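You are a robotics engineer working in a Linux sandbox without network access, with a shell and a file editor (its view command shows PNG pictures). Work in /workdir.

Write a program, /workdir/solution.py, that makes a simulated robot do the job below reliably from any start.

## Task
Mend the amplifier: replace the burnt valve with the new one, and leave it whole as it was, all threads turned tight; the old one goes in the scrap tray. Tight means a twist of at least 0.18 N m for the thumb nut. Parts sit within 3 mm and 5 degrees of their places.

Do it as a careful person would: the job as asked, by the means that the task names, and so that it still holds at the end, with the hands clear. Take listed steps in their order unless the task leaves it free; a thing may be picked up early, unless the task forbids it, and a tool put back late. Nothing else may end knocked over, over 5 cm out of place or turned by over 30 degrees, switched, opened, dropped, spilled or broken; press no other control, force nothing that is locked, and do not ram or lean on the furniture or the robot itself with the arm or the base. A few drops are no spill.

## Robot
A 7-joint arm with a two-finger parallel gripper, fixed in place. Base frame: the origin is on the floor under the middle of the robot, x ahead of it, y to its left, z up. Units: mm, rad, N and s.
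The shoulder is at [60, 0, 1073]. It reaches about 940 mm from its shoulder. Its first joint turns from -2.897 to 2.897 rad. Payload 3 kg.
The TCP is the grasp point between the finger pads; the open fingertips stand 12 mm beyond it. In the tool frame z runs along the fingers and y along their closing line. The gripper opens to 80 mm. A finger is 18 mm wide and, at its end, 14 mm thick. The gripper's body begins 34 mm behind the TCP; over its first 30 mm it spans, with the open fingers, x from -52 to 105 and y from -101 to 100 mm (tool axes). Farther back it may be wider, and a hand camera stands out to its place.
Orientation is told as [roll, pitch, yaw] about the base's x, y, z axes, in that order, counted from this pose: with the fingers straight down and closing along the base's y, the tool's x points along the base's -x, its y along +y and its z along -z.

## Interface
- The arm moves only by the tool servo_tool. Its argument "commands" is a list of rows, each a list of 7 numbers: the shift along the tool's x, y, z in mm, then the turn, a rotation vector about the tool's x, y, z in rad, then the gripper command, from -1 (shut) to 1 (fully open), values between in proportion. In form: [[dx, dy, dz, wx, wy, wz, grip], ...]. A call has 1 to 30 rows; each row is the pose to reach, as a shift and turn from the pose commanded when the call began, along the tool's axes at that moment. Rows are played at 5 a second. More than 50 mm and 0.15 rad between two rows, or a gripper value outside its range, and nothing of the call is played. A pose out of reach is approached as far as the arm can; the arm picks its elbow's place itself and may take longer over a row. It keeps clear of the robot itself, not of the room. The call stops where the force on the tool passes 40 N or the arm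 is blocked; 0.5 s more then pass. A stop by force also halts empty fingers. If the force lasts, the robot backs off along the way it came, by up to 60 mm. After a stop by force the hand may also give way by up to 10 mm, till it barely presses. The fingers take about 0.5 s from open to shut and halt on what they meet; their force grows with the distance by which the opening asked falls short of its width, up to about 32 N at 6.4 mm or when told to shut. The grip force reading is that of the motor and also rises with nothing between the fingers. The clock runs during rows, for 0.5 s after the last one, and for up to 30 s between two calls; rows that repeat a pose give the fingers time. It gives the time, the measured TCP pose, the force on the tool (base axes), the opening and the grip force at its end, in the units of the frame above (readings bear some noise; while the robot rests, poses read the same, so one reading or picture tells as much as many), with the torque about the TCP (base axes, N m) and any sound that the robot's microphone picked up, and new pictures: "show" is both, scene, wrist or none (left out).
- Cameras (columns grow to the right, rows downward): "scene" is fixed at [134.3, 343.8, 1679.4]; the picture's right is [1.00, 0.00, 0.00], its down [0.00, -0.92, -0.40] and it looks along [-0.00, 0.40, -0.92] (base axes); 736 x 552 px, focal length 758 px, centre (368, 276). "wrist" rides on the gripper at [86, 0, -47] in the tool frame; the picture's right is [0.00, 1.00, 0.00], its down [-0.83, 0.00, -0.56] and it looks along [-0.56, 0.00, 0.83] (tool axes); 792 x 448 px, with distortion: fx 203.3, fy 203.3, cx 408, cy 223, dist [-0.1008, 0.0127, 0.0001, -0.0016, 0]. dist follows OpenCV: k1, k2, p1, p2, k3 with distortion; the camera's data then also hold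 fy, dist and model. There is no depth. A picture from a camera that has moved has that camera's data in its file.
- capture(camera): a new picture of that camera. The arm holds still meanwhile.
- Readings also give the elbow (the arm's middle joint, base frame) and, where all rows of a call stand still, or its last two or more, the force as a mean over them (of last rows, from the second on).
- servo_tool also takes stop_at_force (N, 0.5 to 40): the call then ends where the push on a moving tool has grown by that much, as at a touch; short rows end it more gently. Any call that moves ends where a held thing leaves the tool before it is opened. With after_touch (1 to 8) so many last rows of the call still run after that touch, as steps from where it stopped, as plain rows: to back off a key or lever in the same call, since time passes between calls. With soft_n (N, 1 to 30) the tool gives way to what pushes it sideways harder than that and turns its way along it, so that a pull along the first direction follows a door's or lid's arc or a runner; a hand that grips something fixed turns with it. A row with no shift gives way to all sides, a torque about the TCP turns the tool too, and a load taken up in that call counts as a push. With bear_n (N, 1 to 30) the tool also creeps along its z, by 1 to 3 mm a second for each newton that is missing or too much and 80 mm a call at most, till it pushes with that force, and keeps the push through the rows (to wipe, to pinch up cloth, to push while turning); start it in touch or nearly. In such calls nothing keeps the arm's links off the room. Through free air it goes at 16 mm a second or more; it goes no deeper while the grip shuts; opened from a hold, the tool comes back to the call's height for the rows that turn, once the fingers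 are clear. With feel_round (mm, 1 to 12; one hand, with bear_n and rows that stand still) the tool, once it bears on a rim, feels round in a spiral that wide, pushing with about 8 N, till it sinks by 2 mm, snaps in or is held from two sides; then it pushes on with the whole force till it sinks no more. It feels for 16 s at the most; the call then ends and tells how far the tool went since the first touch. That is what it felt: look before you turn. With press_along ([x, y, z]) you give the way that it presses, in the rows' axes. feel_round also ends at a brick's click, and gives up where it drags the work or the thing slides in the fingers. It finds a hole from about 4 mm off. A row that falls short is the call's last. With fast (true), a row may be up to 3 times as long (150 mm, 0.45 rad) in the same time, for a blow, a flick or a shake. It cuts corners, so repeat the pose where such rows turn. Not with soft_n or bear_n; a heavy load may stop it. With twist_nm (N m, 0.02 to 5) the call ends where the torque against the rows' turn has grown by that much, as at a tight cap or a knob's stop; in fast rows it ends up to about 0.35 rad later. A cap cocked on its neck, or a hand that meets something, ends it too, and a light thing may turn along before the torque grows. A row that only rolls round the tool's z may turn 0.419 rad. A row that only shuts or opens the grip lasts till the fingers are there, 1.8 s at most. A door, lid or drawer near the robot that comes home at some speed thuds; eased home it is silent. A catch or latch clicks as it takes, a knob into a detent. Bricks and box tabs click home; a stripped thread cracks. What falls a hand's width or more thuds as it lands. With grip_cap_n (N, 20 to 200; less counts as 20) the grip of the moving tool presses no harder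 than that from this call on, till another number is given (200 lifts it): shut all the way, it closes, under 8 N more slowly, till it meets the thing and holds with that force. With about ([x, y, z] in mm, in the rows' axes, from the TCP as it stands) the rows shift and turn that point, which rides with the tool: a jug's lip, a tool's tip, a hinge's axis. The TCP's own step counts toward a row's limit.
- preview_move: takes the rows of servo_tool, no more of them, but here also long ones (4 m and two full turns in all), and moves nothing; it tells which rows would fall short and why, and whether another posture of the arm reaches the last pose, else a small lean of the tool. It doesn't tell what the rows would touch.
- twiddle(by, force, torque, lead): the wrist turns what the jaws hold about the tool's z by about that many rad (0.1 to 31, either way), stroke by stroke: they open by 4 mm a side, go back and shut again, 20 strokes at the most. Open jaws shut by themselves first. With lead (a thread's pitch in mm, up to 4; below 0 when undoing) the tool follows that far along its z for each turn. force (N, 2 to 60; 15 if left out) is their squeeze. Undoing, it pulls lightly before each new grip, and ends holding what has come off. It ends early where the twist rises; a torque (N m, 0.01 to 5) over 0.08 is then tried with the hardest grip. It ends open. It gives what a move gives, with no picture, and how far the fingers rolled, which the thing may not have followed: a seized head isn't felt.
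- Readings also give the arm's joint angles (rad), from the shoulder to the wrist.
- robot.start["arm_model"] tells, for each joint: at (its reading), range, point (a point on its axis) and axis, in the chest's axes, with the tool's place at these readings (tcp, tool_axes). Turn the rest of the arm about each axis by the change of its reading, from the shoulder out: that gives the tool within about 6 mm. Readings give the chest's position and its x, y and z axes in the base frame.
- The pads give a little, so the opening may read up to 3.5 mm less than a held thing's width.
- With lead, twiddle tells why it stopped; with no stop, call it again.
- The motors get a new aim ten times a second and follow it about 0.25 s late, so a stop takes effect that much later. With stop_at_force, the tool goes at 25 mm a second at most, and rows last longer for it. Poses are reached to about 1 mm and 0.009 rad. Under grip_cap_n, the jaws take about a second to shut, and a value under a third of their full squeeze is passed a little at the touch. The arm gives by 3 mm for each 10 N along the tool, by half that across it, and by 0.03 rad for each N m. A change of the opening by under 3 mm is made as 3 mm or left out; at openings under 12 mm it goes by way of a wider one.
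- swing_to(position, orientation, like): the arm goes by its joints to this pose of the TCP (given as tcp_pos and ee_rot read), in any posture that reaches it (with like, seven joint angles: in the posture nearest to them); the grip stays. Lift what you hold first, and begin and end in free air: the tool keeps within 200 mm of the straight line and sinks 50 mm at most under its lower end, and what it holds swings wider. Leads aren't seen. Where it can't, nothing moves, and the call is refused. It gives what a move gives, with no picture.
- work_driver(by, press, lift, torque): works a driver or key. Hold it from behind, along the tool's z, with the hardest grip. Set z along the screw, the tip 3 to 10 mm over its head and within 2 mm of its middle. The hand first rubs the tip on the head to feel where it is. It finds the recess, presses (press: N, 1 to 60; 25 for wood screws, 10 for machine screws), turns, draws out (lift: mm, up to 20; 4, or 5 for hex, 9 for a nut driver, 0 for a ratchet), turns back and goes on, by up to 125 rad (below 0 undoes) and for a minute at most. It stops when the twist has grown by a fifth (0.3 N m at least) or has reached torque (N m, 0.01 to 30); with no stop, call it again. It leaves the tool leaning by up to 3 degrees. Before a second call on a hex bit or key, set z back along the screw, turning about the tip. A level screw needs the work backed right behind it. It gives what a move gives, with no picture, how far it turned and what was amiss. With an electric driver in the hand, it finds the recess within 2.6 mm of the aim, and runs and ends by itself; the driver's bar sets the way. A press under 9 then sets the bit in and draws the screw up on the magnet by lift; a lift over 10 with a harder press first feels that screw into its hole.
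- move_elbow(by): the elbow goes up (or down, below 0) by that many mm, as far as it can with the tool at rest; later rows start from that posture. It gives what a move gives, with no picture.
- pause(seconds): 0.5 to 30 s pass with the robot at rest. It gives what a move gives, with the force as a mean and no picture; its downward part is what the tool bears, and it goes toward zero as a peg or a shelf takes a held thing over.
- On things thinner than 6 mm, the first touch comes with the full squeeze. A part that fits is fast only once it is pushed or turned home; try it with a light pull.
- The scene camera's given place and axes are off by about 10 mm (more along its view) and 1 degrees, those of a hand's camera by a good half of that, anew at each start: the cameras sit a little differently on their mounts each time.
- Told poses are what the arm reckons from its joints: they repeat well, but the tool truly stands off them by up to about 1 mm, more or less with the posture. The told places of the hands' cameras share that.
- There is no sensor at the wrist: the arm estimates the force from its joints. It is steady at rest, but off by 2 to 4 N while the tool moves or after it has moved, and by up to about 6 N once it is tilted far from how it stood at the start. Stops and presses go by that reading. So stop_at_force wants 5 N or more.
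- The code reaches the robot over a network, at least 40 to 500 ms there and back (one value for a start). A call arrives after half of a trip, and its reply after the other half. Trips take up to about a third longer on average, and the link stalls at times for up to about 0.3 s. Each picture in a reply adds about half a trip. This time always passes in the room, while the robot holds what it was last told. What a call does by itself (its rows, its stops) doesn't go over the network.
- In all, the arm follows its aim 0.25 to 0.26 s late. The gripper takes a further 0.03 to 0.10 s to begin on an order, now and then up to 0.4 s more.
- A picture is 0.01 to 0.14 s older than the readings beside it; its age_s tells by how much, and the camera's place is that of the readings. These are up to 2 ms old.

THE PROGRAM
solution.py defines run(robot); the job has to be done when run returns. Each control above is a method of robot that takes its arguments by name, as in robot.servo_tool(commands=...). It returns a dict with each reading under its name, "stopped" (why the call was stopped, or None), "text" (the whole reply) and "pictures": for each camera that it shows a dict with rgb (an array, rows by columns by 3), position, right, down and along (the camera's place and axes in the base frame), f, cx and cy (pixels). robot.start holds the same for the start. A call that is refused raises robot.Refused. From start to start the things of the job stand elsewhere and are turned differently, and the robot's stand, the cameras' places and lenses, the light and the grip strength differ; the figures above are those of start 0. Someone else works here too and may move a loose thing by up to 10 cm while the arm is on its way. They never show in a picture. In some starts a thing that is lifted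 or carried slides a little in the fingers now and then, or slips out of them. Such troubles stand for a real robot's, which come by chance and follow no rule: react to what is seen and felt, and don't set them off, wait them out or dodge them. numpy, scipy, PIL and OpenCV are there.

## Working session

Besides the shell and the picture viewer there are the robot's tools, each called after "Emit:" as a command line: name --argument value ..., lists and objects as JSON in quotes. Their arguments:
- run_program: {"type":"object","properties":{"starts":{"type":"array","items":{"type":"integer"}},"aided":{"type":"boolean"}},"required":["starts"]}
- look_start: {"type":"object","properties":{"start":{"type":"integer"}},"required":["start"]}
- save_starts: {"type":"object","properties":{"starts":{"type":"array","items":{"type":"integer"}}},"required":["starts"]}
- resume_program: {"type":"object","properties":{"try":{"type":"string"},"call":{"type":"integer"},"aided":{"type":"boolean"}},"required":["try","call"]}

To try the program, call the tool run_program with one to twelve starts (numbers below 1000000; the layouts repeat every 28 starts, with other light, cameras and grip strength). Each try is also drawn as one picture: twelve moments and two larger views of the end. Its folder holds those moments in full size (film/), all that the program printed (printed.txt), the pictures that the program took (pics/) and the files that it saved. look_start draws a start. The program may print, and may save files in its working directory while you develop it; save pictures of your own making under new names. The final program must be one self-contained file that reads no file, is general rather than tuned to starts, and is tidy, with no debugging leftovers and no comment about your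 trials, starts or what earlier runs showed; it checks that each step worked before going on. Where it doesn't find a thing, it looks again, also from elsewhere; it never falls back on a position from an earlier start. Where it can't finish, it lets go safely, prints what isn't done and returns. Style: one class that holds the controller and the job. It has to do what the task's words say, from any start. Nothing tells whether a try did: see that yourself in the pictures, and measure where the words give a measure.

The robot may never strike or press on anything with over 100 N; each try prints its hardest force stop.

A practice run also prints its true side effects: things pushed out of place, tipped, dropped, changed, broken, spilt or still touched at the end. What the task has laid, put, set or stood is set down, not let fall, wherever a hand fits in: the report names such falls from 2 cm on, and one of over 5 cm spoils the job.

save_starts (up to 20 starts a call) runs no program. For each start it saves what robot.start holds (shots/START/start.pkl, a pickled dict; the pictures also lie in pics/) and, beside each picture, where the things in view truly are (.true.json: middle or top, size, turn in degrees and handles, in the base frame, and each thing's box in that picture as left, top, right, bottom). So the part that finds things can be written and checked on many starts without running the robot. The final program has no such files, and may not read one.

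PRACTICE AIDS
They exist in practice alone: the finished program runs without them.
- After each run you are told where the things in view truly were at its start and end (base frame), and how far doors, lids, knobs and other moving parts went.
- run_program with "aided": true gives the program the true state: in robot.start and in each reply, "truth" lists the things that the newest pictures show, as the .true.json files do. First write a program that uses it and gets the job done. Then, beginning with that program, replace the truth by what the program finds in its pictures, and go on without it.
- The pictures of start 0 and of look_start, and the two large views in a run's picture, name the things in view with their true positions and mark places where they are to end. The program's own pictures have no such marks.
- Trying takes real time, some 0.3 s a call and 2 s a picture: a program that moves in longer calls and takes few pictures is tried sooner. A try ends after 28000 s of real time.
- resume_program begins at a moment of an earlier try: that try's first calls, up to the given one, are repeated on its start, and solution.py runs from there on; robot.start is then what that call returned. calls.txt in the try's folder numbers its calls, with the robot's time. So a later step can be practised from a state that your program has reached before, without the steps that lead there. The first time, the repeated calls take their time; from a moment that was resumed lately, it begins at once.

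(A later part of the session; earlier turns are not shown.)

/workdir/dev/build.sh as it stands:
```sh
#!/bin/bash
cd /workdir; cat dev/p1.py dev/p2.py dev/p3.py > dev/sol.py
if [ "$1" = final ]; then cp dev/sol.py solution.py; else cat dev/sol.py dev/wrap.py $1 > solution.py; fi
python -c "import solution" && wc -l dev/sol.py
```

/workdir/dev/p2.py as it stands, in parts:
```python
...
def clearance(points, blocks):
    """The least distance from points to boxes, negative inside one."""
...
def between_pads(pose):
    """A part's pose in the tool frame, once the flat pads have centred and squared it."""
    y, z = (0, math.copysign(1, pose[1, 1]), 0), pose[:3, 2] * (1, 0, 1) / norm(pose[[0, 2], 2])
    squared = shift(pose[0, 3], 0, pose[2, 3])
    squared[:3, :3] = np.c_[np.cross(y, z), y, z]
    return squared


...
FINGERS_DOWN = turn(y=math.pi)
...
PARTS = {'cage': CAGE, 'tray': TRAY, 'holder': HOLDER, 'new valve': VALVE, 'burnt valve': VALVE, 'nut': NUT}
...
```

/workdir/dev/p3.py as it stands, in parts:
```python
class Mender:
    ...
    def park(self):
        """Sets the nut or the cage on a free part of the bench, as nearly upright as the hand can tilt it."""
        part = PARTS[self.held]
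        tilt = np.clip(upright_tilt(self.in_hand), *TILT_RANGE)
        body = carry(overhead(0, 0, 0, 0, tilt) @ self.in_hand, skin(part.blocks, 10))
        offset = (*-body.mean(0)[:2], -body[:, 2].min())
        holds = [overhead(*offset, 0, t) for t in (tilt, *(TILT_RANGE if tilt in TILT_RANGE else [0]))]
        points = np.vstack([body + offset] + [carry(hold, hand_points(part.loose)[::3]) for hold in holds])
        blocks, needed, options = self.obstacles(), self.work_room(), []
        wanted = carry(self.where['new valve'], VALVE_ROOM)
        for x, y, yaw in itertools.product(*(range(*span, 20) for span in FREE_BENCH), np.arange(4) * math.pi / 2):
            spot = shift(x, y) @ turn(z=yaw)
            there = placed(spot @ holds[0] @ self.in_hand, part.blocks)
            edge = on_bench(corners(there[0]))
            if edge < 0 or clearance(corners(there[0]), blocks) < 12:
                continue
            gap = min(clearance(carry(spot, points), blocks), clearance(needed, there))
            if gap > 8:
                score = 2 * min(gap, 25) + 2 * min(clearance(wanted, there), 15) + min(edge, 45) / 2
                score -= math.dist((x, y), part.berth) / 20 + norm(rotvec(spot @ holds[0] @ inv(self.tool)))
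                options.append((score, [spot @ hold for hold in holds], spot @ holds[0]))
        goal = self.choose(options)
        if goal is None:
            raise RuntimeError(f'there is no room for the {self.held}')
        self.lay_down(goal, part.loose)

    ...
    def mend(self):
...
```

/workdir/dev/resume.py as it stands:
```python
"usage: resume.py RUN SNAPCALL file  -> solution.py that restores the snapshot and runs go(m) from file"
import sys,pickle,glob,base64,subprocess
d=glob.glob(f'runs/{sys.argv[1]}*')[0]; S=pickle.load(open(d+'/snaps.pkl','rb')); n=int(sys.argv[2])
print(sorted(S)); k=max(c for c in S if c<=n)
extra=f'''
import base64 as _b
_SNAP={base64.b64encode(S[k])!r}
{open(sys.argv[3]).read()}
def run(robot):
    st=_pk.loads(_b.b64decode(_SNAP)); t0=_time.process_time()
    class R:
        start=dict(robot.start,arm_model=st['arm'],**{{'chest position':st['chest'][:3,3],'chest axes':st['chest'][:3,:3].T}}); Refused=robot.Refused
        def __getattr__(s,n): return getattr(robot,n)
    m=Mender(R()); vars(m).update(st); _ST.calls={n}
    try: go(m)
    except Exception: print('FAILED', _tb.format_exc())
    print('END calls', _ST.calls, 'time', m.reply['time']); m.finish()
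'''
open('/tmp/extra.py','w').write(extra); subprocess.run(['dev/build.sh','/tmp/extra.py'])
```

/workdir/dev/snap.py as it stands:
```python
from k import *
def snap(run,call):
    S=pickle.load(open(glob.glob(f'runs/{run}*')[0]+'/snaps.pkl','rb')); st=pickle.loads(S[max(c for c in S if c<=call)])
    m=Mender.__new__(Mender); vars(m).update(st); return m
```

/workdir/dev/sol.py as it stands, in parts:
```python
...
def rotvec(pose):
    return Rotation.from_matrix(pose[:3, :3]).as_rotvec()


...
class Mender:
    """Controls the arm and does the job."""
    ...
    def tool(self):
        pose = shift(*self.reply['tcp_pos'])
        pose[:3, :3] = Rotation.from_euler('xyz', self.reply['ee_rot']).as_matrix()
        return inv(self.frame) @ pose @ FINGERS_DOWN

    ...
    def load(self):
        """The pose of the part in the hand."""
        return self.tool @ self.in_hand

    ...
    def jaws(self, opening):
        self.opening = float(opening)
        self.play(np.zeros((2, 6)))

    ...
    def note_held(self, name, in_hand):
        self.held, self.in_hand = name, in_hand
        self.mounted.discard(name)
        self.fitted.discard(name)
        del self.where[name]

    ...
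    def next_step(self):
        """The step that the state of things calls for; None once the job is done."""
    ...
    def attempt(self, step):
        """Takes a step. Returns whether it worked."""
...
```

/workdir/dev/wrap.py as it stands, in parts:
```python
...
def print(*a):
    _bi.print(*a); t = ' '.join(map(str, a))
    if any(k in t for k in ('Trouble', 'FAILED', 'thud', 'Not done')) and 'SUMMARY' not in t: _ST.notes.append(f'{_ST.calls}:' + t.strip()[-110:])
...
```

Emit:
resume_program --try "033_start64" --call 214 --aided true

```text
start 64: the program ran to its end; ended at 1138 s after 173 calls; force stops 0; side effects: none; picture: runs/040_start64/film.png
truly, at the start (base frame, mm): valve cage middle [90.0, 556.0, 844.0], turned 0.0 degrees; rectifier middle [54.0, 556.0, 828.0], turned 0.0 degrees; new valve middle [126.0, 419.0, 755.0], turned -110.0 degrees; thumb nut middle [90.0, 556.0, 898.0], turned 0.0 degrees; burnt valve middle [126.0, 556.0, 833.0], turned 0.0 degrees; scrap top [345.0, 603.0, 744.0], turned 0.0 degrees
truly, at the end (base frame, mm): valve cage middle [90.0, 555.0, 844.0], turned 0.0 degrees; rectifier middle [54.0, 556.0, 828.0], turned 0.0 degrees; new valve middle [126.0, 556.0, 833.0], turned -28.0 degrees; thumb nut middle [90.0, 556.0, 898.0], turned 118.0 degrees; burnt valve middle [336.0, 609.0, 759.0], turned 80.0 degrees; scrap top [346.0, 607.0, 744.0], turned 2.0 degrees; amplifier chassis middle [90.0, 590.0, 821.0], turned 0.0 degrees; valve holder middle [310.0, 458.0, 749.0], turned 0.0 degrees; scrap tray middle [346.0, 607.0, 755.0], turned 2.0 degrees; leaflet middle [244.0, 894.0, 873.0], turned -8.0 degrees
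t [-73.2,-175.1,15.4] goal [-73.6,-175.0,2.4] F [-1.0, 1.0, 1.4]
   261 let_go tool [-73.3,-175.2,15.5]
262 t720 > take_nut []
262 t720 > locate ['nut']
   268 spot nut [-74.6,-175.6,12.5] err [-0.5,0.4,0.1] tilt 90 vs 90.0
   272 confirm nut share 0.89 err [-0.5,-0.2,0.7] tilt 90 vs 90.0
   276 feel False at [-63.7,-176.0,18.1] goal [-63.6,-176.3,17.7] F [-1.0, 1.7, -0.1]
278 t746 > park []
   ! 280 swing_to the held thing left the tool; the commanded pose is now the measured one [] [-13.8, 354.0, 803.2] 20.3
Trouble: the nut slipped out of the fingers.
280 t753 > recover []
282 t757 > survey []
   286 spot tray [256.7,51.8,0.2] err [0.7,0.9,0.8] tilt None vs 0.0
   286 spot holder [219.9,-98.0,0.0] err [0.0,0.0,0.6] tilt 0 vs 0.0
   286 spot nut [-106.7,-199.3,0.0] err [-0.6,0.7,0.6] tilt 0 vs 0.0
286 t763 > take_nut []
286 t763 > locate ['nut']
   290 spot nut [-106.3,-199.8,-0.2] err [-0.2,0.2,0.4] tilt 0 vs 0.0
   293 confirm nut share 1.00 err [-0.2,0.3,0.4] tilt 0 vs 0.0
   295 feel False at [-106.1,-199.8,16.4] goal [-106.2,-199.7,16.8] F [-1.2, 0.5, -0.9]
297 t796 > fit_nut []
   ! 298 servo_tool stopped in row 1: the held thing left the tool; the commanded pose is now the measured one [] [-16.0, 356.0, 794.6] 20.1
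Trouble: the nut slipped out of the fingers.
298 t797 > recover []
300 t802 > survey []
   304 spot tray [256.6,52.0,0.1] err [0.7,1.0,0.7] tilt None vs 0.0
   304 spot holder [219.9,-97.9,-0.1] err [-0.0,0.1,0.5] tilt 0 vs 0.0
   304 spot nut [-105.1,-198.5,3.8] err [-0.2,1.1,0.8] tilt 37 vs 37.2
304 t807 > take_nut []
304 t807 > locate ['nut']
   308 spot nut [-104.1,-199.5,3.6] err [0.6,0.5,0.6] tilt 37 vs 37.2
   312 confirm nut share 1.00 err [0.3,0.5,0.9] tilt 37 vs 37.2
   314 feel False at [-110.3,-202.2,16.3] goal [-110.3,-202.5,16.8] F [-1.6, 0.3, 1.0]
316 t842 > fit_nut []
   321 measure_load nut share 0.82 moved [-0.5,0.0,0.2] [0.0,0.5,0.0] w 24.7 err [0.4,0.5,0.6] tilt 1 vs 0.5
   327 feel True at [0.7,-2.8,169.3] goal [0.7,-2.6,164.1] F [-0.2, 0.1, 1.5]
   328 twiddle [0.0,0.2,167.6] ('', 12.497) w 39.0
   331 twiddle [0.1,-0.2,166.9] ('', 12.497) w 39.9
   334 twiddle [0.1,-0.0,167.7] ('', 12.497) w 38.8
   ! 337 twiddle the twist at the wrist rose to the torque asked for [] [90.2, 555.8, 908.5] 39.7
   337 twiddle [0.1,-0.2,167.9] ('the twist at the wrist rose to the torque asked for', 7.854) w 39.7
337 t1083 > tighten_nut []
   363 stroke mean 0.007 max 0.055
   385 stroke mean 0.203 max 0.392
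END calls 387 time 1137.4
```

```bash
cd /workdir; grep -v '^ *$' runs/040_start64*/printed.txt | cut -c1-200 | head -40; grep -h "left the tool" runs/0[23]*/printed.txt | grep '^ *!' | cut -c1-170
```

```text
214 t619 > take_nut []
214 t619 > locate ['nut']
   219 spot nut [237.9,-20.6,16.2] err [0.0,0.4,0.8] tilt 180 vs 180.0
   223 confirm nut share 0.84 err [-0.3,0.5,1.1] tilt 180 vs 180.0
   228 feel False at [237.5,-20.5,18.9] goal [237.7,-20.5,18.5] F [-0.5, -0.2, 1.4]
230 t650 > park []
   235 feel False at [-73.6,-174.6,32.4] goal [-73.3,-175.0,32.4] F [-0.9, 1.2, 1.0]
   237 feel True at [-73.3,-174.5,20.6] goal [-73.3,-175.0,8.4] F [-1.6, 1.6, 0.7]
   238 let_go tool [-73.3,-174.5,20.6]
239 t673 > take_nut []
239 t673 > locate ['nut']
   243 spot nut [-53.7,-170.8,16.1] err [-0.6,0.2,0.7] tilt 180 vs 180.0
   247 confirm nut share 0.72 err [-0.5,-0.0,0.9] tilt 180 vs 180.0
   250 feel False at [-53.4,-171.2,17.1] goal [-53.6,-171.0,17.3] F [-1.8, 0.6, -0.3]
252 t696 > park []
   258 feel False at [-73.6,-175.8,26.2] goal [-73.6,-175.0,26.4] F [-2.2, 1.3, 1.8]
   260 feel True at [-73.2,-175.1,15.4] goal [-73.6,-175.0,2.4] F [-1.0, 1.0, 1.4]
   261 let_go tool [-73.3,-175.2,15.5]
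262 t720 > take_nut []
262 t720 > locate ['nut']
   268 spot nut [-74.6,-175.6,12.5] err [-0.5,0.4,0.1] tilt 90 vs 90.0
   272 confirm nut share 0.89 err [-0.5,-0.2,0.7] tilt 90 vs 90.0
   276 feel False at [-63.7,-176.0,18.1] goal [-63.6,-176.3,17.7] F [-1.0, 1.7, -0.1]
278 t746 > park []
   ! 280 swing_to the held thing left the tool; the commanded pose is now the measured one [] [-13.8, 354.0, 803.2] 20.3
Trouble: the nut slipped out of the fingers.
280 t753 > recover []
282 t757 > survey []
   286 spot tray [256.7,51.8,0.2] err [0.7,0.9,0.8] tilt None vs 0.0
   286 spot holder [219.9,-98.0,0.0] err [0.0,0.0,0.6] tilt 0 vs 0.0
   286 spot nut [-106.7,-199.3,0.0] err [-0.6,0.7,0.6] tilt 0 vs 0.0
286 t763 > take_nut []
286 t763 > locate ['nut']
   290 spot nut [-106.3,-199.8,-0.2] err [-0.2,0.2,0.4] tilt 0 vs 0.0
   293 confirm nut share 1.00 err [-0.2,0.3,0.4] tilt 0 vs 0.0
   295 feel False at [-106.1,-199.8,16.4] goal [-106.2,-199.7,16.8] F [-1.2, 0.5, -0.9]
297 t796 > fit_nut []
   ! 298 servo_tool stopped in row 1: the held thing left the tool; the commanded pose is now the measured one [] [-16.0, 356.0, 794.6] 20.1
Trouble: the nut slipped out of the fingers.
298 t797 > recover []
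   ! 118 servo_tool stopped in row 1: the held thing left the tool; the commanded pose is now the measured one [] [309.5, 362.8, 790.5] 0.0
   ! 40 swing_to the held thing left the tool; the commanded pose is now the measured one ['heard: thud'] [183.4, 519.0, 918.0] 0.0
   ! 146 swing_to the held thing left the tool; the commanded pose is now the measured one [] [170.5, 451.3, 814.8] 0.0
   ! 220 servo_tool stopped in row 1: the held thing left the tool; the commanded pose is now the measured one [] [389.5, -115.9, 790.4] 0.0
   ! 231 servo_tool stopped in row 6: the held thing left the tool; the commanded pose is now the measured one ['heard: thud'] [341.9, 319.1, 958.2] 0.0
   ! 198 servo_tool stopped in row 5: the held thing left the tool; the commanded pose is now the measured one ['heard: thud'] [74.6, 563.4, 972.7] 0.0
   ! 178 servo_tool stopped in row 4: the held thing left the tool; the commanded pose is now the measured one [] [214.6, 349.8, 931.9] 0.0
   ! 44 swing_to the held thing left the tool; the commanded pose is now the measured one ['heard: thud'] [412.2, 452.5, 1008.5] 0.0
   ! 178 servo_tool stopped in row 4: the held thing left the tool; the commanded pose is now the measured one [] [214.7, 349.8, 948.5] 0.0
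   ! 178 servo_tool stopped in row 4: the held thing left the tool; the commanded pose is now the measured one [] [215.0, 350.1, 948.4] 50.4
```

```bash
cd /workdir; wc -l runs/040_start64/calls.txt; sed -n '274,282p;295,299p' runs/040_start64/calls.txt
cat > /tmp/go.py <<'E'
def shut_on(self, name):
    self.jaws(0); print('   grasp', self.reply['grip_width'], self.reply['grasp_force'])
    self.note_held(name, between_pads(inv(self.tool) @ self.where[name]))
Mender.shut_on = shut_on
def go(m):
    for k in range(4):
        step = m.next_step()
        if step == m.fit_nut: step = m.park
        if not m.attempt(step): m.attempt(m.recover)
E
python dev/resume.py 040_start64 262 /tmp/go.py
```

```text
387 runs/040_start64/calls.txt
274 739.5 s servo_tool
275 740.5 s servo_tool
276 743.5 s servo_tool
277 745.0 s servo_tool
278 746.0 s servo_tool
279 751.1 s servo_tool
280 753.1 s swing_to
281 754.5 s servo_tool
282 757.4 s servo_tool
295 793.0 s servo_tool
296 794.4 s servo_tool
297 795.5 s servo_tool
298 797.4 s servo_tool
299 798.6 s servo_tool
1492 dev/sol.py
[214, 230, 239, 252, 262, 278, 280, 282, 286, 297, 298, 300, 304, 316, 337]
```

Emit:
resume_program --try "040_start64" --call 262 --aided true

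```text
start 64: the program ran to its end; ended at 838 s after 59 calls; force stops 0; side effects: va nut is still touched; picture: runs/041_start64/film.png
truly, at the start (base frame, mm): valve cage middle [90.0, 556.0, 844.0], turned 0.0 degrees; rectifier middle [54.0, 556.0, 828.0], turned 0.0 degrees; new valve middle [126.0, 419.0, 755.0], turned -110.0 degrees; thumb nut middle [90.0, 556.0, 898.0], turned 0.0 degrees; burnt valve middle [126.0, 556.0, 833.0], turned 0.0 degrees; scrap top [345.0, 603.0, 744.0], turned 0.0 degrees
truly, at the end (base frame, mm): valve cage middle [90.0, 555.0, 844.0], turned 0.0 degrees; rectifier middle [54.0, 556.0, 828.0], turned 0.0 degrees; new valve middle [126.0, 556.0, 833.0], turned -28.0 degrees; thumb nut middle [7.0, 384.0, 778.0], turned -81.0 degrees; burnt valve middle [336.0, 609.0, 759.0], turned 80.0 degrees; scrap top [346.0, 607.0, 744.0], turned 2.0 degrees; amplifier chassis middle [90.0, 590.0, 821.0], turned 0.0 degrees; valve holder middle [310.0, 458.0, 749.0], turned 0.0 degrees; scrap tray middle [346.0, 607.0, 755.0], turned 2.0 degrees
262 t720 > take_nut []
262 t720 > locate ['nut']
   268 spot nut [-74.8,-175.3,12.4] err [-0.7,0.7,0.0] tilt 90 vs 90.0
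   272 confirm nut share 0.84 err [-0.8,-0.2,0.7] tilt 90 vs 90.0
   276 feel False at [-63.8,-176.5,18.6] goal [-63.8,-176.3,17.7] F [-2.8, 0.4, 2.3]
   grasp 24.5 45.0
278 t747 > park []
   287 feel False at [-89.7,-175.4,26.2] goal [-89.7,-175.0,26.0] F [-1.4, 1.9, -0.4]
   289 feel True at [-90.4,-175.1,14.4] goal [-89.7,-175.0,2.0] F [-2.3, 0.4, 0.8]
   290 let_go tool [-90.4,-175.0,14.4]
291 t773 > take_nut []
291 t773 > locate ['nut']
   295 spot nut [-86.3,-175.1,-0.2] err [-0.2,-0.1,0.4] tilt 0 vs 0.0
   298 confirm nut share 1.00 err [-0.3,-0.2,0.4] tilt 0 vs 0.0
   300 feel False at [-86.3,-175.1,16.2] goal [-86.4,-175.2,16.8] F [-0.3, -0.8, 1.2]
   grasp 25.1 44.7
   ! 303 servo_tool stopped in row 2: the held thing left the tool; the commanded pose is now the measured one [] [3.6, 380.8, 787.5] 0.0
Trouble: the nut slipped out of the fingers.
303 t794 > recover []
304 t797 > survey []
   308 spot tray [256.8,51.8,0.1] err [0.8,0.9,0.7] tilt None vs 0.0
   308 spot holder [220.0,-98.1,-0.0] err [0.0,-0.1,0.6] tilt 0 vs 0.0
   308 spot nut [-82.7,-170.8,-0.0] err [0.4,0.3,0.6] tilt 0 vs 0.0
308 t802 > take_nut []
308 t802 > locate ['nut']
   312 spot nut [-82.8,-171.2,-0.1] err [0.3,-0.2,0.5] tilt 0 vs 0.0
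   315 confirm nut share 1.00 err [0.3,-0.3,0.4] tilt 0 vs 0.0
   319 feel False at [-82.8,-171.4,16.4] goal [-82.8,-171.3,16.8] F [-2.1, 0.3, 1.1]
   grasp 24.7 45.1
END calls 321 time 838.3
```

```bash
cd /workdir; python - <<'E'
s=open('dev/p3.py').read()
s=s.replace("score = 2 * min(gap, 25) + 2 * min(clearance(wanted, there), 15) + min(edge, 45) / 2","score = 2 * min(gap, 20) + 2 * min(clearance(wanted, there), 15) + min(edge, 45)")
open('dev/p3.py','w').write(s)
E
grep -n "^1[5-9][0-9] \|^20[0-9] " runs/033_start59/printed.txt | head -12; grep -n "^1[5-9][0-9] " runs/033_start62/printed.txt | head
cat > /tmp/go.py <<'E'
def go(m):
    if m.held: m.jaws(PARTS[m.held].grip)
    m.mend()
E
python dev/resume.py 033_start59 196 /tmp/go.py
```

```text
71:179 t493 > take_cage []
72:179 t493 > locate ['cage']
77:196 t518 > fit_cage []
81:198 t521 > recover []
83:199 t523 > survey []
88:203 t529 > search []
89:203 t529 > locate ['cage']
71:157 t476 > take_cage []
72:157 t476 > locate ['cage']
77:176 t501 > fit_cage []
81:178 t503 > recover []
83:179 t506 > survey []
88:185 t513 > search []
89:185 t513 > locate ['cage']
1492 dev/sol.py
[0, 22, 50, 59, 72, 80, 102, 118, 134, 179, 196, 198, 199, 203, 223, 224, 229, 249, 250, 255, 277, 278, 283, 305, 306, 311, 331, 332, 337, 359, 360, 365, 385, 386, 391, 411, 412, 419, 440, 441, 446, 467, 468, 473, 495, 496, 501]
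```

Emit:
resume_program --try "033_start59" --call 196 --aided true

```text
start 59: the program ran to its end; ended at 852 s after 132 calls; force stops 0; side effects: none; picture: runs/042_start59/film.png
truly, at the start (base frame, mm): valve cage middle [245.0, 612.0, 844.0], turned -45.0 degrees; rectifier middle [219.0, 638.0, 828.0], turned -45.0 degrees; new valve middle [344.0, 302.0, 755.0], turned 165.0 degrees; thumb nut middle [245.0, 612.0, 898.0], turned -45.0 degrees; burnt valve middle [270.0, 587.0, 833.0], turned -45.0 degrees; scrap top [458.0, 465.0, 744.0], turned -45.0 degrees; valve holder middle [331.0, 387.0, 749.0], turned -45.0 degrees
truly, at the end (base frame, mm): valve cage middle [245.0, 612.0, 844.0], turned -45.0 degrees; rectifier middle [219.0, 638.0, 828.0], turned -45.0 degrees; new valve middle [270.0, 587.0, 833.0], turned -108.0 degrees; thumb nut middle [245.0, 612.0, 898.0], turned 66.0 degrees; burnt valve middle [466.0, 456.0, 759.0], turned -132.0 degrees; scrap top [458.0, 465.0, 744.0], turned -45.0 degrees; amplifier chassis middle [269.0, 637.0, 821.0], turned -45.0 degrees; valve holder middle [331.0, 387.0, 749.0], turned -45.0 degrees; scrap tray middle [458.0, 465.0, 755.0], turned -45.0 degrees; leaflet middle [598.0, 743.0, 873.0], turned -49.0 degrees
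 t519 > fit_cage []
   198 measure_load cage share 0.95 moved [0.5,0.0,-0.2] [0.0,-0.0,0.0] w 53.8 err [0.7,0.4,1.7] tilt 0 vs 0.3
   ! 199 servo_tool stopped in row 5: the held thing left the tool; the commanded pose is now the measured one ['heard: thud'] [75.1, 563.3, 971.9] 48.8
Trouble: the cage slipped out of the fingers.
199 t522 > recover []
201 t525 > survey []
   205 spot cage [-83.9,-154.5,-0.5] err [0.1,0.9,0.5] tilt 0 vs 0.0
   205 spot tray [255.9,47.2,0.1] err [1.2,1.0,1.1] tilt None vs 0.0
   205 spot holder [220.1,-97.9,-0.1] err [0.0,0.9,0.9] tilt 0 vs 0.0
   205 spot nut [117.2,-141.4,3.6] err [0.9,-1.1,3.0] tilt 0 vs 37.2
205 t531 > take_cage []
205 t531 > locate ['cage']
   211 spot cage [-83.6,-154.4,-0.7] err [0.4,1.0,0.3] tilt 0 vs 0.0
   215 confirm cage share 0.99 err [0.3,0.9,0.7] tilt 0 vs 0.0
   217 feel False at [-84.0,-154.4,76.8] goal [-83.7,-154.5,76.7] F [1.2, -0.6, 0.1]
   219 measure_load cage share 0.94 moved [0.1,0.0,-0.6] [0.0,-0.3,0.0] w 53.8 err [0.3,0.9,1.3] tilt 0 vs 0.3
221 t568 > fit_cage []
   222 measure_load cage share 0.95 moved [0.2,0.0,0.2] [0.0,-0.0,0.0] w 53.8 err [0.4,-0.0,1.1] tilt 0 vs 0.3
   225 measure_load cage share 0.86 moved [-0.5,0.0,-0.6] [0.0,-0.0,0.0] w 53.8 err [0.6,-0.5,1.5] tilt 0 vs 0.0
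   229 feel False at [-0.6,-0.2,154.5] goal [-0.1,-0.2,154.4] F [-0.7, -0.5, -1.3]
   235 feel True at [-0.3,-0.1,134.8] goal [-0.1,-0.2,130.4] F [-0.2, -0.7, 2.1]
   235 settle_cage True [-0.3,-0.1,134.8] goal [-0.1,-0.2,134.4]
   236 let_go tool [-0.3,-0.1,134.8]
237 t592 > take_nut []
237 t592 > locate ['nut']
   242 spot nut [115.7,-134.9,-0.3] err [0.3,0.6,0.7] tilt 0 vs 0.0
   245 confirm nut share 1.00 err [0.3,0.8,0.5] tilt 0 vs 0.0
   250 feel False at [116.2,-134.4,16.3] goal [115.7,-134.8,16.5] F [-0.4, 0.5, -1.1]
255 t619 > fit_nut []
   259 measure_load nut share 0.50 moved [1.3,0.0,-1.8] [0.0,-2.2,0.0] w 25.4 err [0.7,-0.2,2.1] tilt 0 vs 2.6
   265 feel True at [-0.2,-0.1,170.9] goal [-0.3,0.3,165.7] F [0.8, 0.7, 0.8]
   266 twiddle [-0.0,-0.6,169.9] ('', 12.497) w 39.4
   269 twiddle [-0.7,-0.1,165.7] ('', 12.497) w 39.8
   272 twiddle [-0.4,-0.3,166.7] ('', 12.497) w 38.6
   ! 278 twiddle the twist at the wrist rose to the torque asked for [] [245.0, 612.2, 909.3] 38.6
   278 twiddle [-0.0,-0.4,168.3] ('the twist at the wrist rose to the torque asked for', 0.646) w 38.6
278 t806 > tighten_nut []
   301 stroke mean 0.058 max 0.163
   326 stroke mean 0.294 max 0.530
END calls 328 time 852.4
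```

```bash
cd /workdir; dev/build.sh
```

```text
1492 dev/sol.py
```

Emit:
run_program --starts '[56,57,66,67,70,71,72,76]' --aided true

```text
start 56: the program ran to its end; ended at 130 s after 165 calls; force stops 0; side effects: none; picture: runs/043_start56/film.png
truly, at the start (base frame, mm): valve cage middle [40.0, 706.0, 844.0], turned 0.0 degrees; rectifier middle [4.0, 706.0, 828.0], turned 0.0 degrees; new valve middle [121.0, 600.0, 755.0], turned -27.0 degrees; thumb nut middle [40.0, 706.0, 898.0], turned 0.0 degrees; burnt valve middle [76.0, 706.0, 833.0], turned 0.0 degrees; scrap top [295.0, 753.0, 744.0], turned 0.0 degrees
truly, at the end (base frame, mm): valve cage middle [40.0, 706.0, 844.0], turned 0.0 degrees; rectifier middle [4.0, 706.0, 828.0], turned 0.0 degrees; new valve middle [121.0, 600.0, 755.0], turned -27.0 degrees; thumb nut middle [40.0, 706.0, 898.0], turned 0.0 degrees; burnt valve middle [76.0, 706.0, 833.0], turned 0.0 degrees; scrap top [295.0, 753.0, 744.0], turned 0.0 degrees
                                                                                                                                                                                                                                                                                                                                                                                                                                                                                                                                                                                                                                                                                                                                                                                                                                                                                                                                                                                                                                                                                                                                                                                                                    
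SUMMARY ['8:Trouble: the arm was stopped on its way.', '15:Trouble: the arm was stopped on its way.', '21:Trouble: the arm was stopped on its way.', '28:Trouble: the arm was stopped on its way.', '34:Trouble: the arm was stopped on its way.', '41:Trouble: the arm was stopped on its way.', '47:Trouble: the arm was stopped on its way.', '54:Trouble: the arm was stopped on its way.', '60:Trouble: the arm was stopped on its way.', '67:Trouble: the arm was stopped on its way.', '73:Trouble: the arm was stopped on its way.', '80:Trouble: the arm was stopped on its way.', '86:Trouble: the arm was stopped on its way.', '93:Trouble: the arm was stopped on its way.', '99:Trouble: the arm was stopped on its way.', '106:Trouble: the arm was stopped on its way.', '112:Trouble: the arm was stopped on its way.', '119:Trouble: the arm was stopped on its way.', '125:Trouble: the arm was stopped on its way.', '132:Trouble: the arm was stopped on its way.', '138:Trouble: the arm was stopped on its way.', '145:Trouble: the arm was stopped on its way.', '151:Trouble: the arm was stopped on its way.', '158:Trouble: the arm was stopped on its way.', '164:Trouble: the arm was stopped on its way.', '165:the burnt valve is not in the tray, the new valve is not fitted, the cage is not fitted, the nut is not fitted'] fitted [] False

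start 57: the program ran to its end; ended at 850 s after 310 calls; force stops 0; side effects: none; picture: runs/043_start57/film.png
truly, at the start (base frame, mm): valve cage middle [174.0, 612.0, 844.0], turned -45.0 degrees; rectifier middle [148.0, 638.0, 828.0], turned -45.0 degrees; new valve middle [309.0, 369.0, 755.0], turned 44.0 degrees; thumb nut middle [174.0, 612.0, 898.0], turned -45.0 degrees; burnt valve middle [199.0, 587.0, 833.0], turned -45.0 degrees; scrap top [387.0, 465.0, 744.0], turned -45.0 degrees; amplifier chassis middle [198.0, 637.0, 821.0], turned -45.0 degrees
truly, at the end (base frame, mm): valve cage middle [174.0, 612.0, 844.0], turned -45.0 degrees; rectifier middle [148.0, 638.0, 828.0], turned -45.0 degrees; new valve middle [199.0, 587.0, 833.0], turned -69.0 degrees; thumb nut middle [174.0, 612.0, 898.0], turned -92.0 degrees; burnt valve middle [395.0, 457.0, 759.0], turned -157.0 degrees; scrap top [388.0, 465.0, 744.0], turned -45.0 degrees; amplifier chassis middle [198.0, 637.0, 821.0], turned -45.0 degrees; leaflet middle [456.0, 675.0, 873.0], turned -46.0 degrees; scrap tray middle [388.0, 465.0, 755.0], turned -45.0 degrees; valve holder middle [257.0, 359.0, 749.0], turned -64.0 degrees
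                                                                                                                                                                                                                                                                                                                                                                                                                                                                                                                                                                                                                                                                                                                                                                                                                                                                                                                                                                                                                                                                                                                                                                                                                                                                                                                                                                                                                                                                                                                                                                                                                                                                                                                                                                                                                                                                                                                                                                                                                                                                                                                                                                                                                                                                                                                                                                                                                                                                                                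                                               
SUMMARY [] fitted ['cage', 'new valve', 'nut'] True

start 66: the program ran to its end; ended at 802 s after 278 calls; force stops 0; side effects: none; picture: runs/043_start66/film.png
truly, at the start (base frame, mm): valve cage middle [245.0, 612.0, 844.0], turned -45.0 degrees; rectifier middle [219.0, 638.0, 828.0], turned -45.0 degrees; new valve middle [284.0, 337.0, 755.0], turned -127.0 degrees; thumb nut middle [245.0, 612.0, 898.0], turned -45.0 degrees; burnt valve middle [270.0, 587.0, 833.0], turned -45.0 degrees; scrap top [458.0, 465.0, 744.0], turned -45.0 degrees; valve holder middle [331.0, 387.0, 749.0], turned -45.0 degrees; scrap tray middle [458.0, 465.0, 755.0], turned -45.0 degrees
truly, at the end (base frame, mm): valve cage middle [244.0, 613.0, 844.0], turned -45.0 degrees; rectifier middle [219.0, 638.0, 828.0], turned -45.0 degrees; new valve middle [270.0, 587.0, 833.0], turned -92.0 degrees; thumb nut middle [245.0, 612.0, 898.0], turned -104.0 degrees; burnt valve middle [466.0, 458.0, 759.0], turned -132.0 degrees; scrap top [458.0, 465.0, 744.0], turned -45.0 degrees; amplifier chassis middle [269.0, 637.0, 821.0], turned -45.0 degrees; valve holder middle [331.0, 387.0, 749.0], turned -45.0 degrees; scrap tray middle [458.0, 465.0, 755.0], turned -45.0 degrees; leaflet middle [521.0, 806.0, 873.0], turned -53.0 degrees
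                                                                                                                                                                                                                                                                                                                                                                                                                                                                                                                                                                                                                                                                                                                                                                                                                                                                                                                                                                                                                                                                                                                                                                                                                                                                                                                                                                                                                                                                                                                                                                                                                                                                                                                                                                                                                                                                                                                                                                                                                                                                                                                                                                                                                                                                                                                                                                                                                                                                                                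                                               
SUMMARY [] fitted ['cage', 'new valve', 'nut'] True

start 67: the program ran to its end; ended at 1378 s after 451 calls; force stops 0; side effects: none; picture: runs/043_start67/film.png
truly, at the start (base frame, mm): valve cage middle [174.0, 683.0, 844.0], turned -45.0 degrees; rectifier middle [148.0, 709.0, 828.0], turned -45.0 degrees; new valve middle [153.0, 517.0, 755.0], turned -73.0 degrees; thumb nut middle [174.0, 683.0, 898.0], turned -45.0 degrees; burnt valve middle [199.0, 658.0, 833.0], turned -45.0 degrees; scrap top [387.0, 536.0, 744.0], turned -45.0 degrees; valve holder middle [260.0, 458.0, 749.0], turned -45.0 degrees; scrap tray middle [387.0, 536.0, 755.0], turned -45.0 degrees; amplifier chassis middle [198.0, 707.0, 821.0], turned -45.0 degrees
truly, at the end (base frame, mm): valve cage middle [173.0, 682.0, 859.0], turned -45.0 degrees; rectifier middle [148.0, 709.0, 828.0], turned -45.0 degrees; new valve middle [153.0, 517.0, 755.0], turned -73.0 degrees; thumb nut middle [75.0, 590.0, 748.0], turned -104.0 degrees; burnt valve middle [199.0, 658.0, 833.0], turned -45.0 degrees; scrap top [387.0, 536.0, 744.0], turned -45.0 degrees; amplifier chassis middle [198.0, 707.0, 821.0], turned -45.0 degrees; valve holder middle [260.0, 458.0, 749.0], turned -45.0 degrees; scrap tray middle [387.0, 536.0, 755.0], turned -45.0 degrees; leaflet middle [461.0, 847.0, 873.0], turned -34.0 degrees
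                                                                                                                                                                                                                                                                                                                                                                                                                                                                                                                                                                                                                                                                                                                                                                                                                                                                                                                                                                                                                                                                                                                                                                                                                                                                                                                                                                                                                                                                                                                                                                                                                                                                                                                                                                                                                                                                                                
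SUMMARY ['73:Trouble: the cage slipped out of the fingers.', '103:Trouble: the cage was not found.', '134:Trouble: the cage was not found.', '165:Trouble: the cage was not found.', '196:Trouble: the cage was not found.', '227:Trouble: the cage was not found.', '258:Trouble: the cage was not found.', '289:Trouble: the cage was not found.', '321:Trouble: the cage was not found.', '354:Trouble: the cage was not found.', '385:Trouble: the cage was not found.', '418:Trouble: the cage was not found.', '449:Trouble: the cage was not found.', '451:the burnt valve is not in the tray, the new valve is not fitted, the cage is not fitted, the nut is not fitted'] fitted [] False

start 70: the program ran to its end; ended at 905 s after 332 calls; force stops 0; side effects: none; picture: runs/043_start70/film.png
truly, at the start (base frame, mm): valve cage middle [606.0, 360.0, 844.0], turned -90.0 degrees; rectifier middle [606.0, 396.0, 828.0], turned -90.0 degrees; new valve middle [444.0, 266.0, 755.0], turned 114.0 degrees; thumb nut middle [606.0, 360.0, 898.0], turned -90.0 degrees; burnt valve middle [606.0, 324.0, 833.0], turned -90.0 degrees; scrap top [653.0, 105.0, 744.0], turned -90.0 degrees
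truly, at the end (base frame, mm): valve cage middle [606.0, 360.0, 844.0], turned -90.0 degrees; rectifier middle [606.0, 396.0, 828.0], turned -90.0 degrees; new valve middle [606.0, 324.0, 833.0], turned -136.0 degrees; thumb nut middle [606.0, 360.0, 898.0], turned 62.0 degrees; burnt valve middle [654.0, 94.0, 759.0], turned -177.0 degrees; scrap top [653.0, 105.0, 744.0], turned -90.0 degrees; amplifier chassis middle [640.0, 360.0, 821.0], turned -90.0 degrees; valve holder middle [508.0, 140.0, 749.0], turned -90.0 degrees; scrap tray middle [653.0, 105.0, 755.0], turned -90.0 degrees; leaflet middle [955.0, 302.0, 873.0], turned -91.0 degrees
                                                                                                                                                                                                                                                                                                                                                                                                                                                                                                                                                                                                                                                                                                                                                                                                                                                                                                                                                                                                                                                                                                                                                                                                                                                                                                                                                                                                                                                                                                                                                                                                                                                                                                                                                                                                           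                                                                                                                                                                                                                                                                                                                                                                                                                                                                                                                                                                                                                                                                                                                                    
SUMMARY [] fitted ['cage', 'new valve', 'nut'] True

start 71: the program ran to its end; ended at 933 s after 304 calls; force stops 0; side effects: none; picture: runs/043_start71/film.png
truly, at the start (base frame, mm): valve cage middle [139.0, 577.0, 844.0], turned -45.0 degrees; rectifier middle [113.0, 602.0, 828.0], turned -45.0 degrees; new valve middle [34.0, 539.0, 755.0], turned -118.0 degrees; thumb nut middle [139.0, 577.0, 898.0], turned -45.0 degrees; burnt valve middle [164.0, 552.0, 833.0], turned -45.0 degrees; scrap top [352.0, 430.0, 744.0], turned -45.0 degrees
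truly, at the end (base frame, mm): valve cage middle [138.0, 578.0, 844.0], turned -45.0 degrees; rectifier middle [113.0, 602.0, 828.0], turned -45.0 degrees; new valve middle [164.0, 551.0, 833.0], turned -80.0 degrees; thumb nut middle [139.0, 577.0, 898.0], turned 71.0 degrees; burnt valve middle [361.0, 423.0, 759.0], turned -132.0 degrees; scrap top [352.0, 430.0, 744.0], turned -45.0 degrees; amplifier chassis middle [163.0, 601.0, 821.0], turned -45.0 degrees; leaflet middle [414.0, 679.0, 873.0], turned -44.0 degrees; valve holder middle [225.0, 352.0, 749.0], turned -45.0 degrees; scrap tray middle [352.0, 430.0, 755.0], turned -45.0 degrees
                                                                                                                                                                                                                                                                                                                                                                                                                                                                                                                                                                                                                                                                                                                                                                                                                                                                                                                                                                                                                                                                                                                                                                                                                                                                                                                                                                                                                                                                                                                                                                                                                                                                                                                                                                                                           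                                                                                                                                                                                                                                                                                                                                                                                                                                                                                                                                                                                                                                                                                                                                    
SUMMARY [] fitted ['cage', 'new valve', 'nut'] True

start 72: the program ran to its end; ended at 838 s after 301 calls; force stops 0; side effects: none; picture: runs/043_start72/film.png
truly, at the start (base frame, mm): valve cage middle [90.0, 656.0, 844.0], turned 0.0 degrees; rectifier middle [54.0, 656.0, 828.0], turned 0.0 degrees; new valve middle [149.0, 535.0, 755.0], turned -15.0 degrees; thumb nut middle [90.0, 656.0, 898.0], turned 0.0 degrees; burnt valve middle [126.0, 656.0, 833.0], turned 0.0 degrees; scrap top [345.0, 703.0, 744.0], turned 0.0 degrees
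truly, at the end (base frame, mm): valve cage middle [89.0, 656.0, 844.0], turned 0.0 degrees; rectifier middle [54.0, 656.0, 828.0], turned 0.0 degrees; new valve middle [126.0, 656.0, 833.0], turned -63.0 degrees; thumb nut middle [90.0, 656.0, 898.0], turned 137.0 degrees; burnt valve middle [355.0, 719.0, 759.0], turned 80.0 degrees; scrap top [345.0, 703.0, 744.0], turned 0.0 degrees; amplifier chassis middle [90.0, 690.0, 821.0], turned 0.0 degrees; valve holder middle [310.0, 558.0, 749.0], turned 0.0 degrees; scrap tray middle [345.0, 703.0, 755.0], turned 0.0 degrees; leaflet middle [243.0, 991.0, 873.0], turned 9.0 degrees
                                                                                                                                                                                                                                                                                                                                                                                                                                                                                                                                                                                                                                                                                                                                                                                                                                                                                                                                                                                                                                                                                                                                                                                                                                                                                                                                                                                                                                                                                                                                                                                                                                                                                                                                                                                                                              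                                                                                                                                                                                                                                                                                                                                                                                                                                                                                                                                                                                                                                                                                                                 
SUMMARY [] fitted ['cage', 'new valve', 'nut'] True

start 76: the program ran to its end; ended at 882 s after 291 calls; force stops 0; side effects: none; picture: runs/043_start76/film.png
truly, at the start (base frame, mm): valve cage middle [386.0, 612.0, 844.0], turned -45.0 degrees; rectifier middle [361.0, 638.0, 828.0], turned -45.0 degrees; new valve middle [422.0, 350.0, 755.0], turned 141.0 degrees; thumb nut middle [386.0, 612.0, 898.0], turned -45.0 degrees; burnt valve middle [412.0, 587.0, 833.0], turned -45.0 degrees; scrap top [600.0, 465.0, 744.0], turned -45.0 degrees; valve holder middle [498.0, 298.0, 749.0], turned -77.0 degrees
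truly, at the end (base frame, mm): valve cage middle [386.0, 612.0, 844.0], turned -45.0 degrees; rectifier middle [360.0, 637.0, 828.0], turned -45.0 degrees; new valve middle [411.0, 587.0, 833.0], turned -98.0 degrees; thumb nut middle [386.0, 612.0, 898.0], turned 86.0 degrees; burnt valve middle [616.0, 465.0, 759.0], turned -11.0 degrees; scrap top [600.0, 465.0, 744.0], turned -45.0 degrees; amplifier chassis middle [410.0, 636.0, 821.0], turned -45.0 degrees; scrap tray middle [600.0, 465.0, 755.0], turned -45.0 degrees; leaflet middle [731.0, 706.0, 873.0], turned -55.0 degrees; valve holder middle [498.0, 298.0, 749.0], turned -77.0 degrees
                                                                                                                                                                                                                                                                                                                                                                                                                                                                                                                                                                                                                                                                                                                                                                                                                                                                                                                                                                                                                                                                                                                                                                                                                                                                                                                                                                                                                                                                                                                                                                                                                                                                                                                                                                                                            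                                                                                                                                                                                                                                                                                                                                                                                                                                                                                                                                                                                                                                                                                                                                   
SUMMARY [] fitted ['cage', 'new valve', 'nut'] True
```

```bash
cd /workdir; grep -v '^ *$' runs/043_start56/printed.txt | cut -c1-260 | head -14; echo; grep -v '^ *$' runs/043_start67/printed.txt | cut -c1-200 | sed -n 18,60p; ls runs/043_start67 runs/043_start67/pics | head -30
```

```text
0 t0 > find_amplifier []
   refused swing_to it found no way there; nothing moved
Trouble: the arm was stopped on its way.
8 t11 > recover []
9 t12 > find_amplifier []
   refused swing_to it found no way there; nothing moved
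Trouble: the arm was stopped on its way.
15 t16 > find_amplifier []
   refused swing_to it found no way there; nothing moved
Trouble: the arm was stopped on its way.
21 t21 > recover []
22 t22 > find_amplifier []
   refused swing_to it found no way there; nothing moved
Trouble: the arm was stopped on its way.

   ! 47 twiddle it has come off its thread and is still held [] [174.3, 683.2, 917.9] 24.8
   47 twiddle [0.3,-0.2,176.9] ('it has come off its thread and is still held', 9.774) w 24.8
48 t272 > park []
   55 feel False at [-4.3,-135.0,28.7] goal [-5.0,-135.0,29.0] F [-0.4, -0.6, -0.1]
   57 feel True at [-4.9,-135.7,16.7] goal [-5.0,-135.0,5.0] F [-0.3, -0.5, 0.8]
   58 let_go tool [-5.0,-135.6,16.7]
59 t298 > take_cage []
   64 confirm cage share 0.95 err [-0.2,-0.2,0.9] tilt 0 vs 0.0
   69 feel False at [-0.0,-0.6,134.6] goal [-0.0,-0.8,134.9] F [-0.4, -0.3, 0.3]
   71 measure_load cage share 0.89 moved [-0.4,0.0,-0.4] [0.0,-0.2,0.0] w 54.1 err [-0.1,0.6,1.3] tilt 0 vs 0.3
   ! 73 servo_tool stopped in row 4: the held thing left the tool; the commanded pose is now the measured one [] [172.8, 683.7, 1005.9] 49.6
Trouble: the cage slipped out of the fingers.
73 t319 > recover []
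75 t321 > survey []
   79 spot cage None
   79 spot tray [255.9,47.5,0.1] err [1.1,2.1,1.1] tilt None vs 0.0
   79 spot holder [220.0,-98.2,-0.1] err [0.2,1.3,0.9] tilt 0 vs 0.0
   79 spot new valve [121.1,-89.9,16.8] err [-0.0,1.7,1.2] tilt 92 vs 92.0
   79 spot nut [-4.3,-135.2,-0.1] err [0.1,1.1,0.9] tilt 0 vs 0.0
79 t327 > search []
83 t351 > locate ['cage']
   87 spot cage None
   91 spot cage None
   93 spot cage None
   95 spot cage None
   98 spot cage None
   101 spot cage None
   103 spot cage None
Trouble: the cage was not found.
103 t400 > recover []
105 t405 > survey []
   110 spot cage None
   110 spot tray [255.6,47.6,0.1] err [0.7,2.1,1.1] tilt None vs 0.0
   110 spot holder [219.9,-98.2,-0.1] err [0.0,1.2,0.9] tilt 0 vs 0.0
   110 spot new valve [121.1,-89.9,16.8] err [-0.1,1.7,1.2] tilt 92 vs 92.0
   110 spot nut [-4.2,-135.3,-0.1] err [0.2,1.0,0.9] tilt 0 vs 0.0
110 t415 > search []
114 t441 > locate ['cage']
   118 spot cage None
   122 spot cage None
   124 spot cage None
   126 spot cage None
   129 spot cage None
runs/043_start67:
calls.txt
film
film.png
fits.png
pics
pics.pkl
printed.txt
snaps.pkl
solution.py

runs/043_start67/pics:
000_scene.json
000_scene.png
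000_wrist.json
000_wrist.png
001_scene.json
001_scene.png
002_wrist.json
002_wrist.png
005_wrist.json
005_wrist.png
007_wrist.json
007_wrist.png
010_wrist.json
010_wrist.png
012_wrist.json
012_wrist.png
015_wrist.json
015_wrist.png
```

View /workdir/runs/043_start67/film.png

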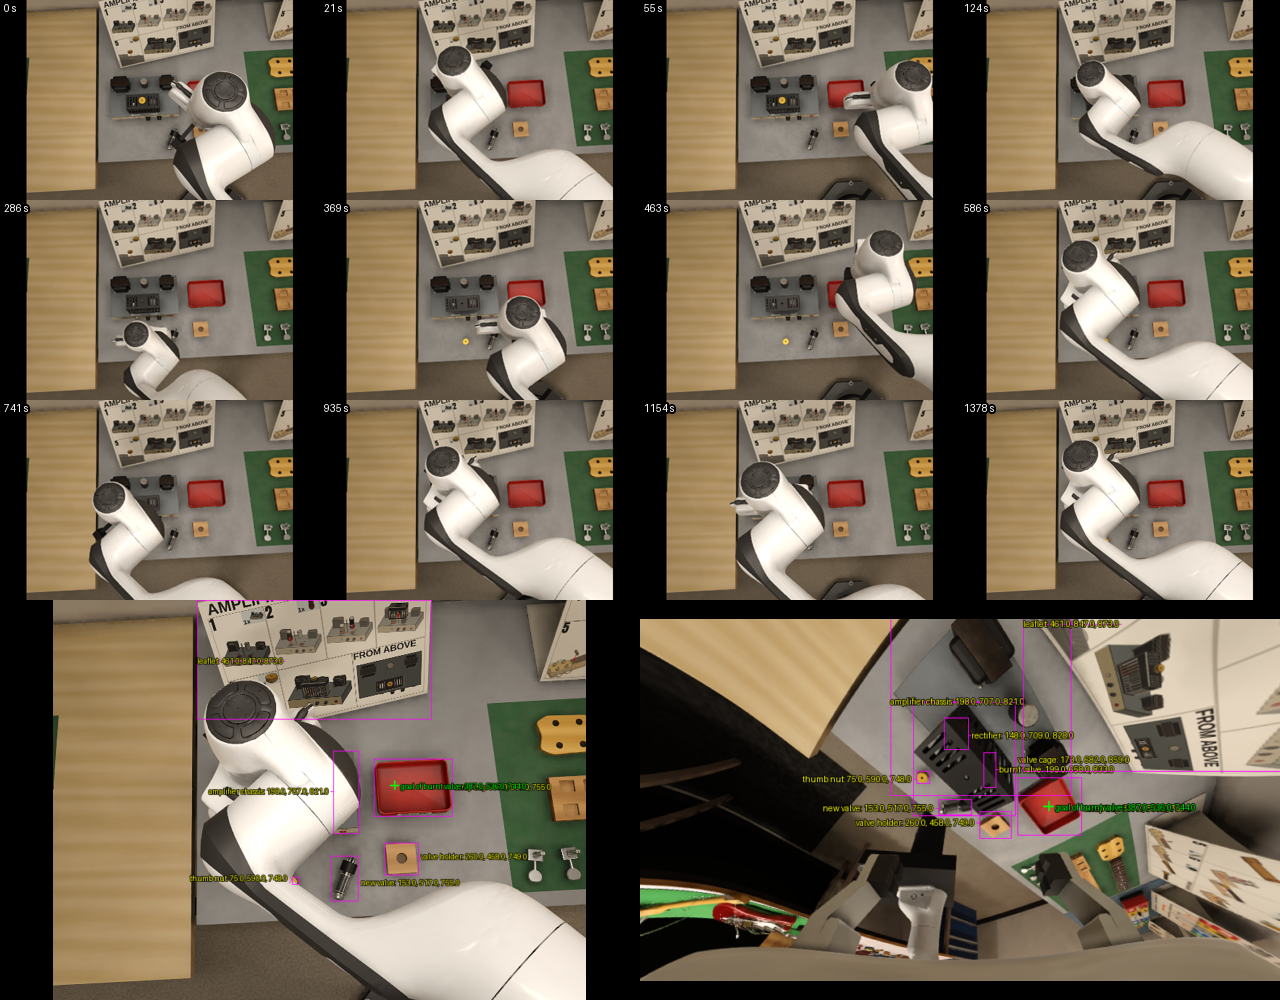

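```bash
cd /workdir; cat > /tmp/t.py <<'E'
import sys; sys.path.insert(0,'dev')
from snap import *
P=load('043_start67')
for p in P:
    if 72<p.call<90: print(p.call,p.stack[-4:],p.truth.get('valve cage'))
for p in load('043_start56')[:8]: print(p.call,p.stack[-3:],(p.frame@p.tool)[:3,3],np.degrees(rotvec(p.frame@p.tool@FINGERS_DOWN)))
E
python /tmp/t.py | cut -c1-330; head -16 runs/043_start56/calls.txt; grep -v '^ *$' runs/036_start56/printed.txt | cut -c1-250 | head -30
```

```text
77 ['survey', 'look_round', '<genexpr>', 'look_from'] {'name': 'valve cage', 'centre': [173.0, 682.0, 859.0], 'size': [120.0, 54.0, 92.0], 'yaw': -45.0, 'tilt': 12, 'foot_top_z': [808.0, 910.0], 'call': 77}
79 ['survey', 'look_round', '<genexpr>', 'look_from'] {'name': 'valve cage', 'centre': [173.0, 682.0, 859.0], 'size': [120.0, 54.0, 92.0], 'yaw': -45.0, 'tilt': 12, 'foot_top_z': [808.0, 910.0], 'call': 79}
81 ['search', 'look_round', '<genexpr>', 'look_from'] {'name': 'valve cage', 'centre': [173.0, 682.0, 859.0], 'size': [120.0, 54.0, 92.0], 'yaw': -45.0, 'tilt': 12, 'foot_top_z': [808.0, 910.0], 'call': 81}
83 ['search', 'look_round', '<genexpr>', 'look_from'] {'name': 'valve cage', 'centre': [173.0, 682.0, 859.0], 'size': [120.0, 54.0, 92.0], 'yaw': -45.0, 'tilt': 12, 'foot_top_z': [808.0, 910.0], 'call': 83}
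85 ['look_at', 'look_round', '<genexpr>', 'look_from'] {'name': 'valve cage', 'centre': [173.0, 682.0, 859.0], 'size': [120.0, 54.0, 92.0], 'yaw': -45.0, 'tilt': 12, 'foot_top_z': [808.0, 910.0], 'call': 85}
87 ['look_at', 'look_round', '<genexpr>', 'look_from'] {'name': 'valve cage', 'centre': [173.0, 682.0, 859.0], 'size': [120.0, 54.0, 92.0], 'yaw': -45.0, 'tilt': 12, 'foot_top_z': [808.0, 910.0], 'call': 87}
89 ['guesses', 'look_round', '<genexpr>', 'look_from'] {'name': 'valve cage', 'centre': [173.0, 682.0, 859.0], 'size': [120.0, 54.0, 92.0], 'yaw': -45.0, 'tilt': 12, 'foot_top_z': [808.0, 910.0], 'call': 89}
1 ['attempt', 'find_amplifier', 'sightings'] [-157.9  369.9 1192.9] [ 0.11  0.11 -0.  ]
2 ['attempt', 'find_amplifier', 'sightings'] [-157.9  369.9 1192.9] [ 0.11  0.11 -0.  ]
1 0.2 s capture
2 2.2 s capture
3 4.9 s move_elbow
4 8.2 s servo_tool
5 9.2 s servo_tool
6 10.0 s servo_tool
7 10.8 s servo_tool
8 11.9 s servo_tool
9 12.9 s move_elbow
10 14.0 s servo_tool
11 14.8 s servo_tool
12 15.6 s servo_tool
13 16.4 s servo_tool
14 17.6 s move_elbow
15 18.4 s servo_tool
16 19.2 s servo_tool
[ 0.99 -0.7   0.83  2.15  0.5   1.51  1.65] [ 1.6   0.29  0.02  1.73 -0.01  1.12  0.06] [  29.11  638.68 1053.52] [-80.0, -101.1, 1350.1]
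   refused swing_to it found no way there; nothing moved
no {'position': [29.11282445944657, 638.6835356280765, 1053.524784120164], 'orientation': [0.0, -2.220446049250313e-16, 1.5630981856525739], 'like': [1.6038931064890067, 0.29022414752028736, 0.017299097468584268, 1.7279867469359595, -0.00557516903323
   refused swing_to it found no way there; nothing moved
no {'position': [-67.65185243712529, 505.15792811935296, 1211.2915494082356], 'orientation': [0.15657786488370645, 0.07398035143180559, 0.8121268820211127], 'like': [1.2959465532445034, -0.2058879262398563, 0.4241495487342921, 1.9414933734679796, 0.2
   refused swing_to it found no way there; nothing moved
no {'position': [-118.78675670769022, 430.058813955249, 1227.9210268384081], 'orientation': [0.09065039140146097, 0.08674215217509973, 0.4301611170630321], 'like': [1.1419732766222517, -0.45394396311992813, 0.627574774367146, 2.04824668673399, 0.3728
   refused swing_to it found no way there; nothing moved
no {'position': [-144.93332394089384, 391.4152806904678, 1213.0250983482879], 'orientation': [0.03429687998639962, 0.04832798547051165, 0.17953600315854062], 'like': [1.0495893106489007, -0.6027775852479712, 0.7496299097468584, 2.1122986746935957, 0.
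   refused swing_to it found no way there; nothing moved
no {'position': [29.112824459446557, 638.6835356280764, 1053.524784120164], 'orientation': [0.0, -2.220446049250313e-16, 1.5630981856525736]}
END calls 16 time 3.0
```

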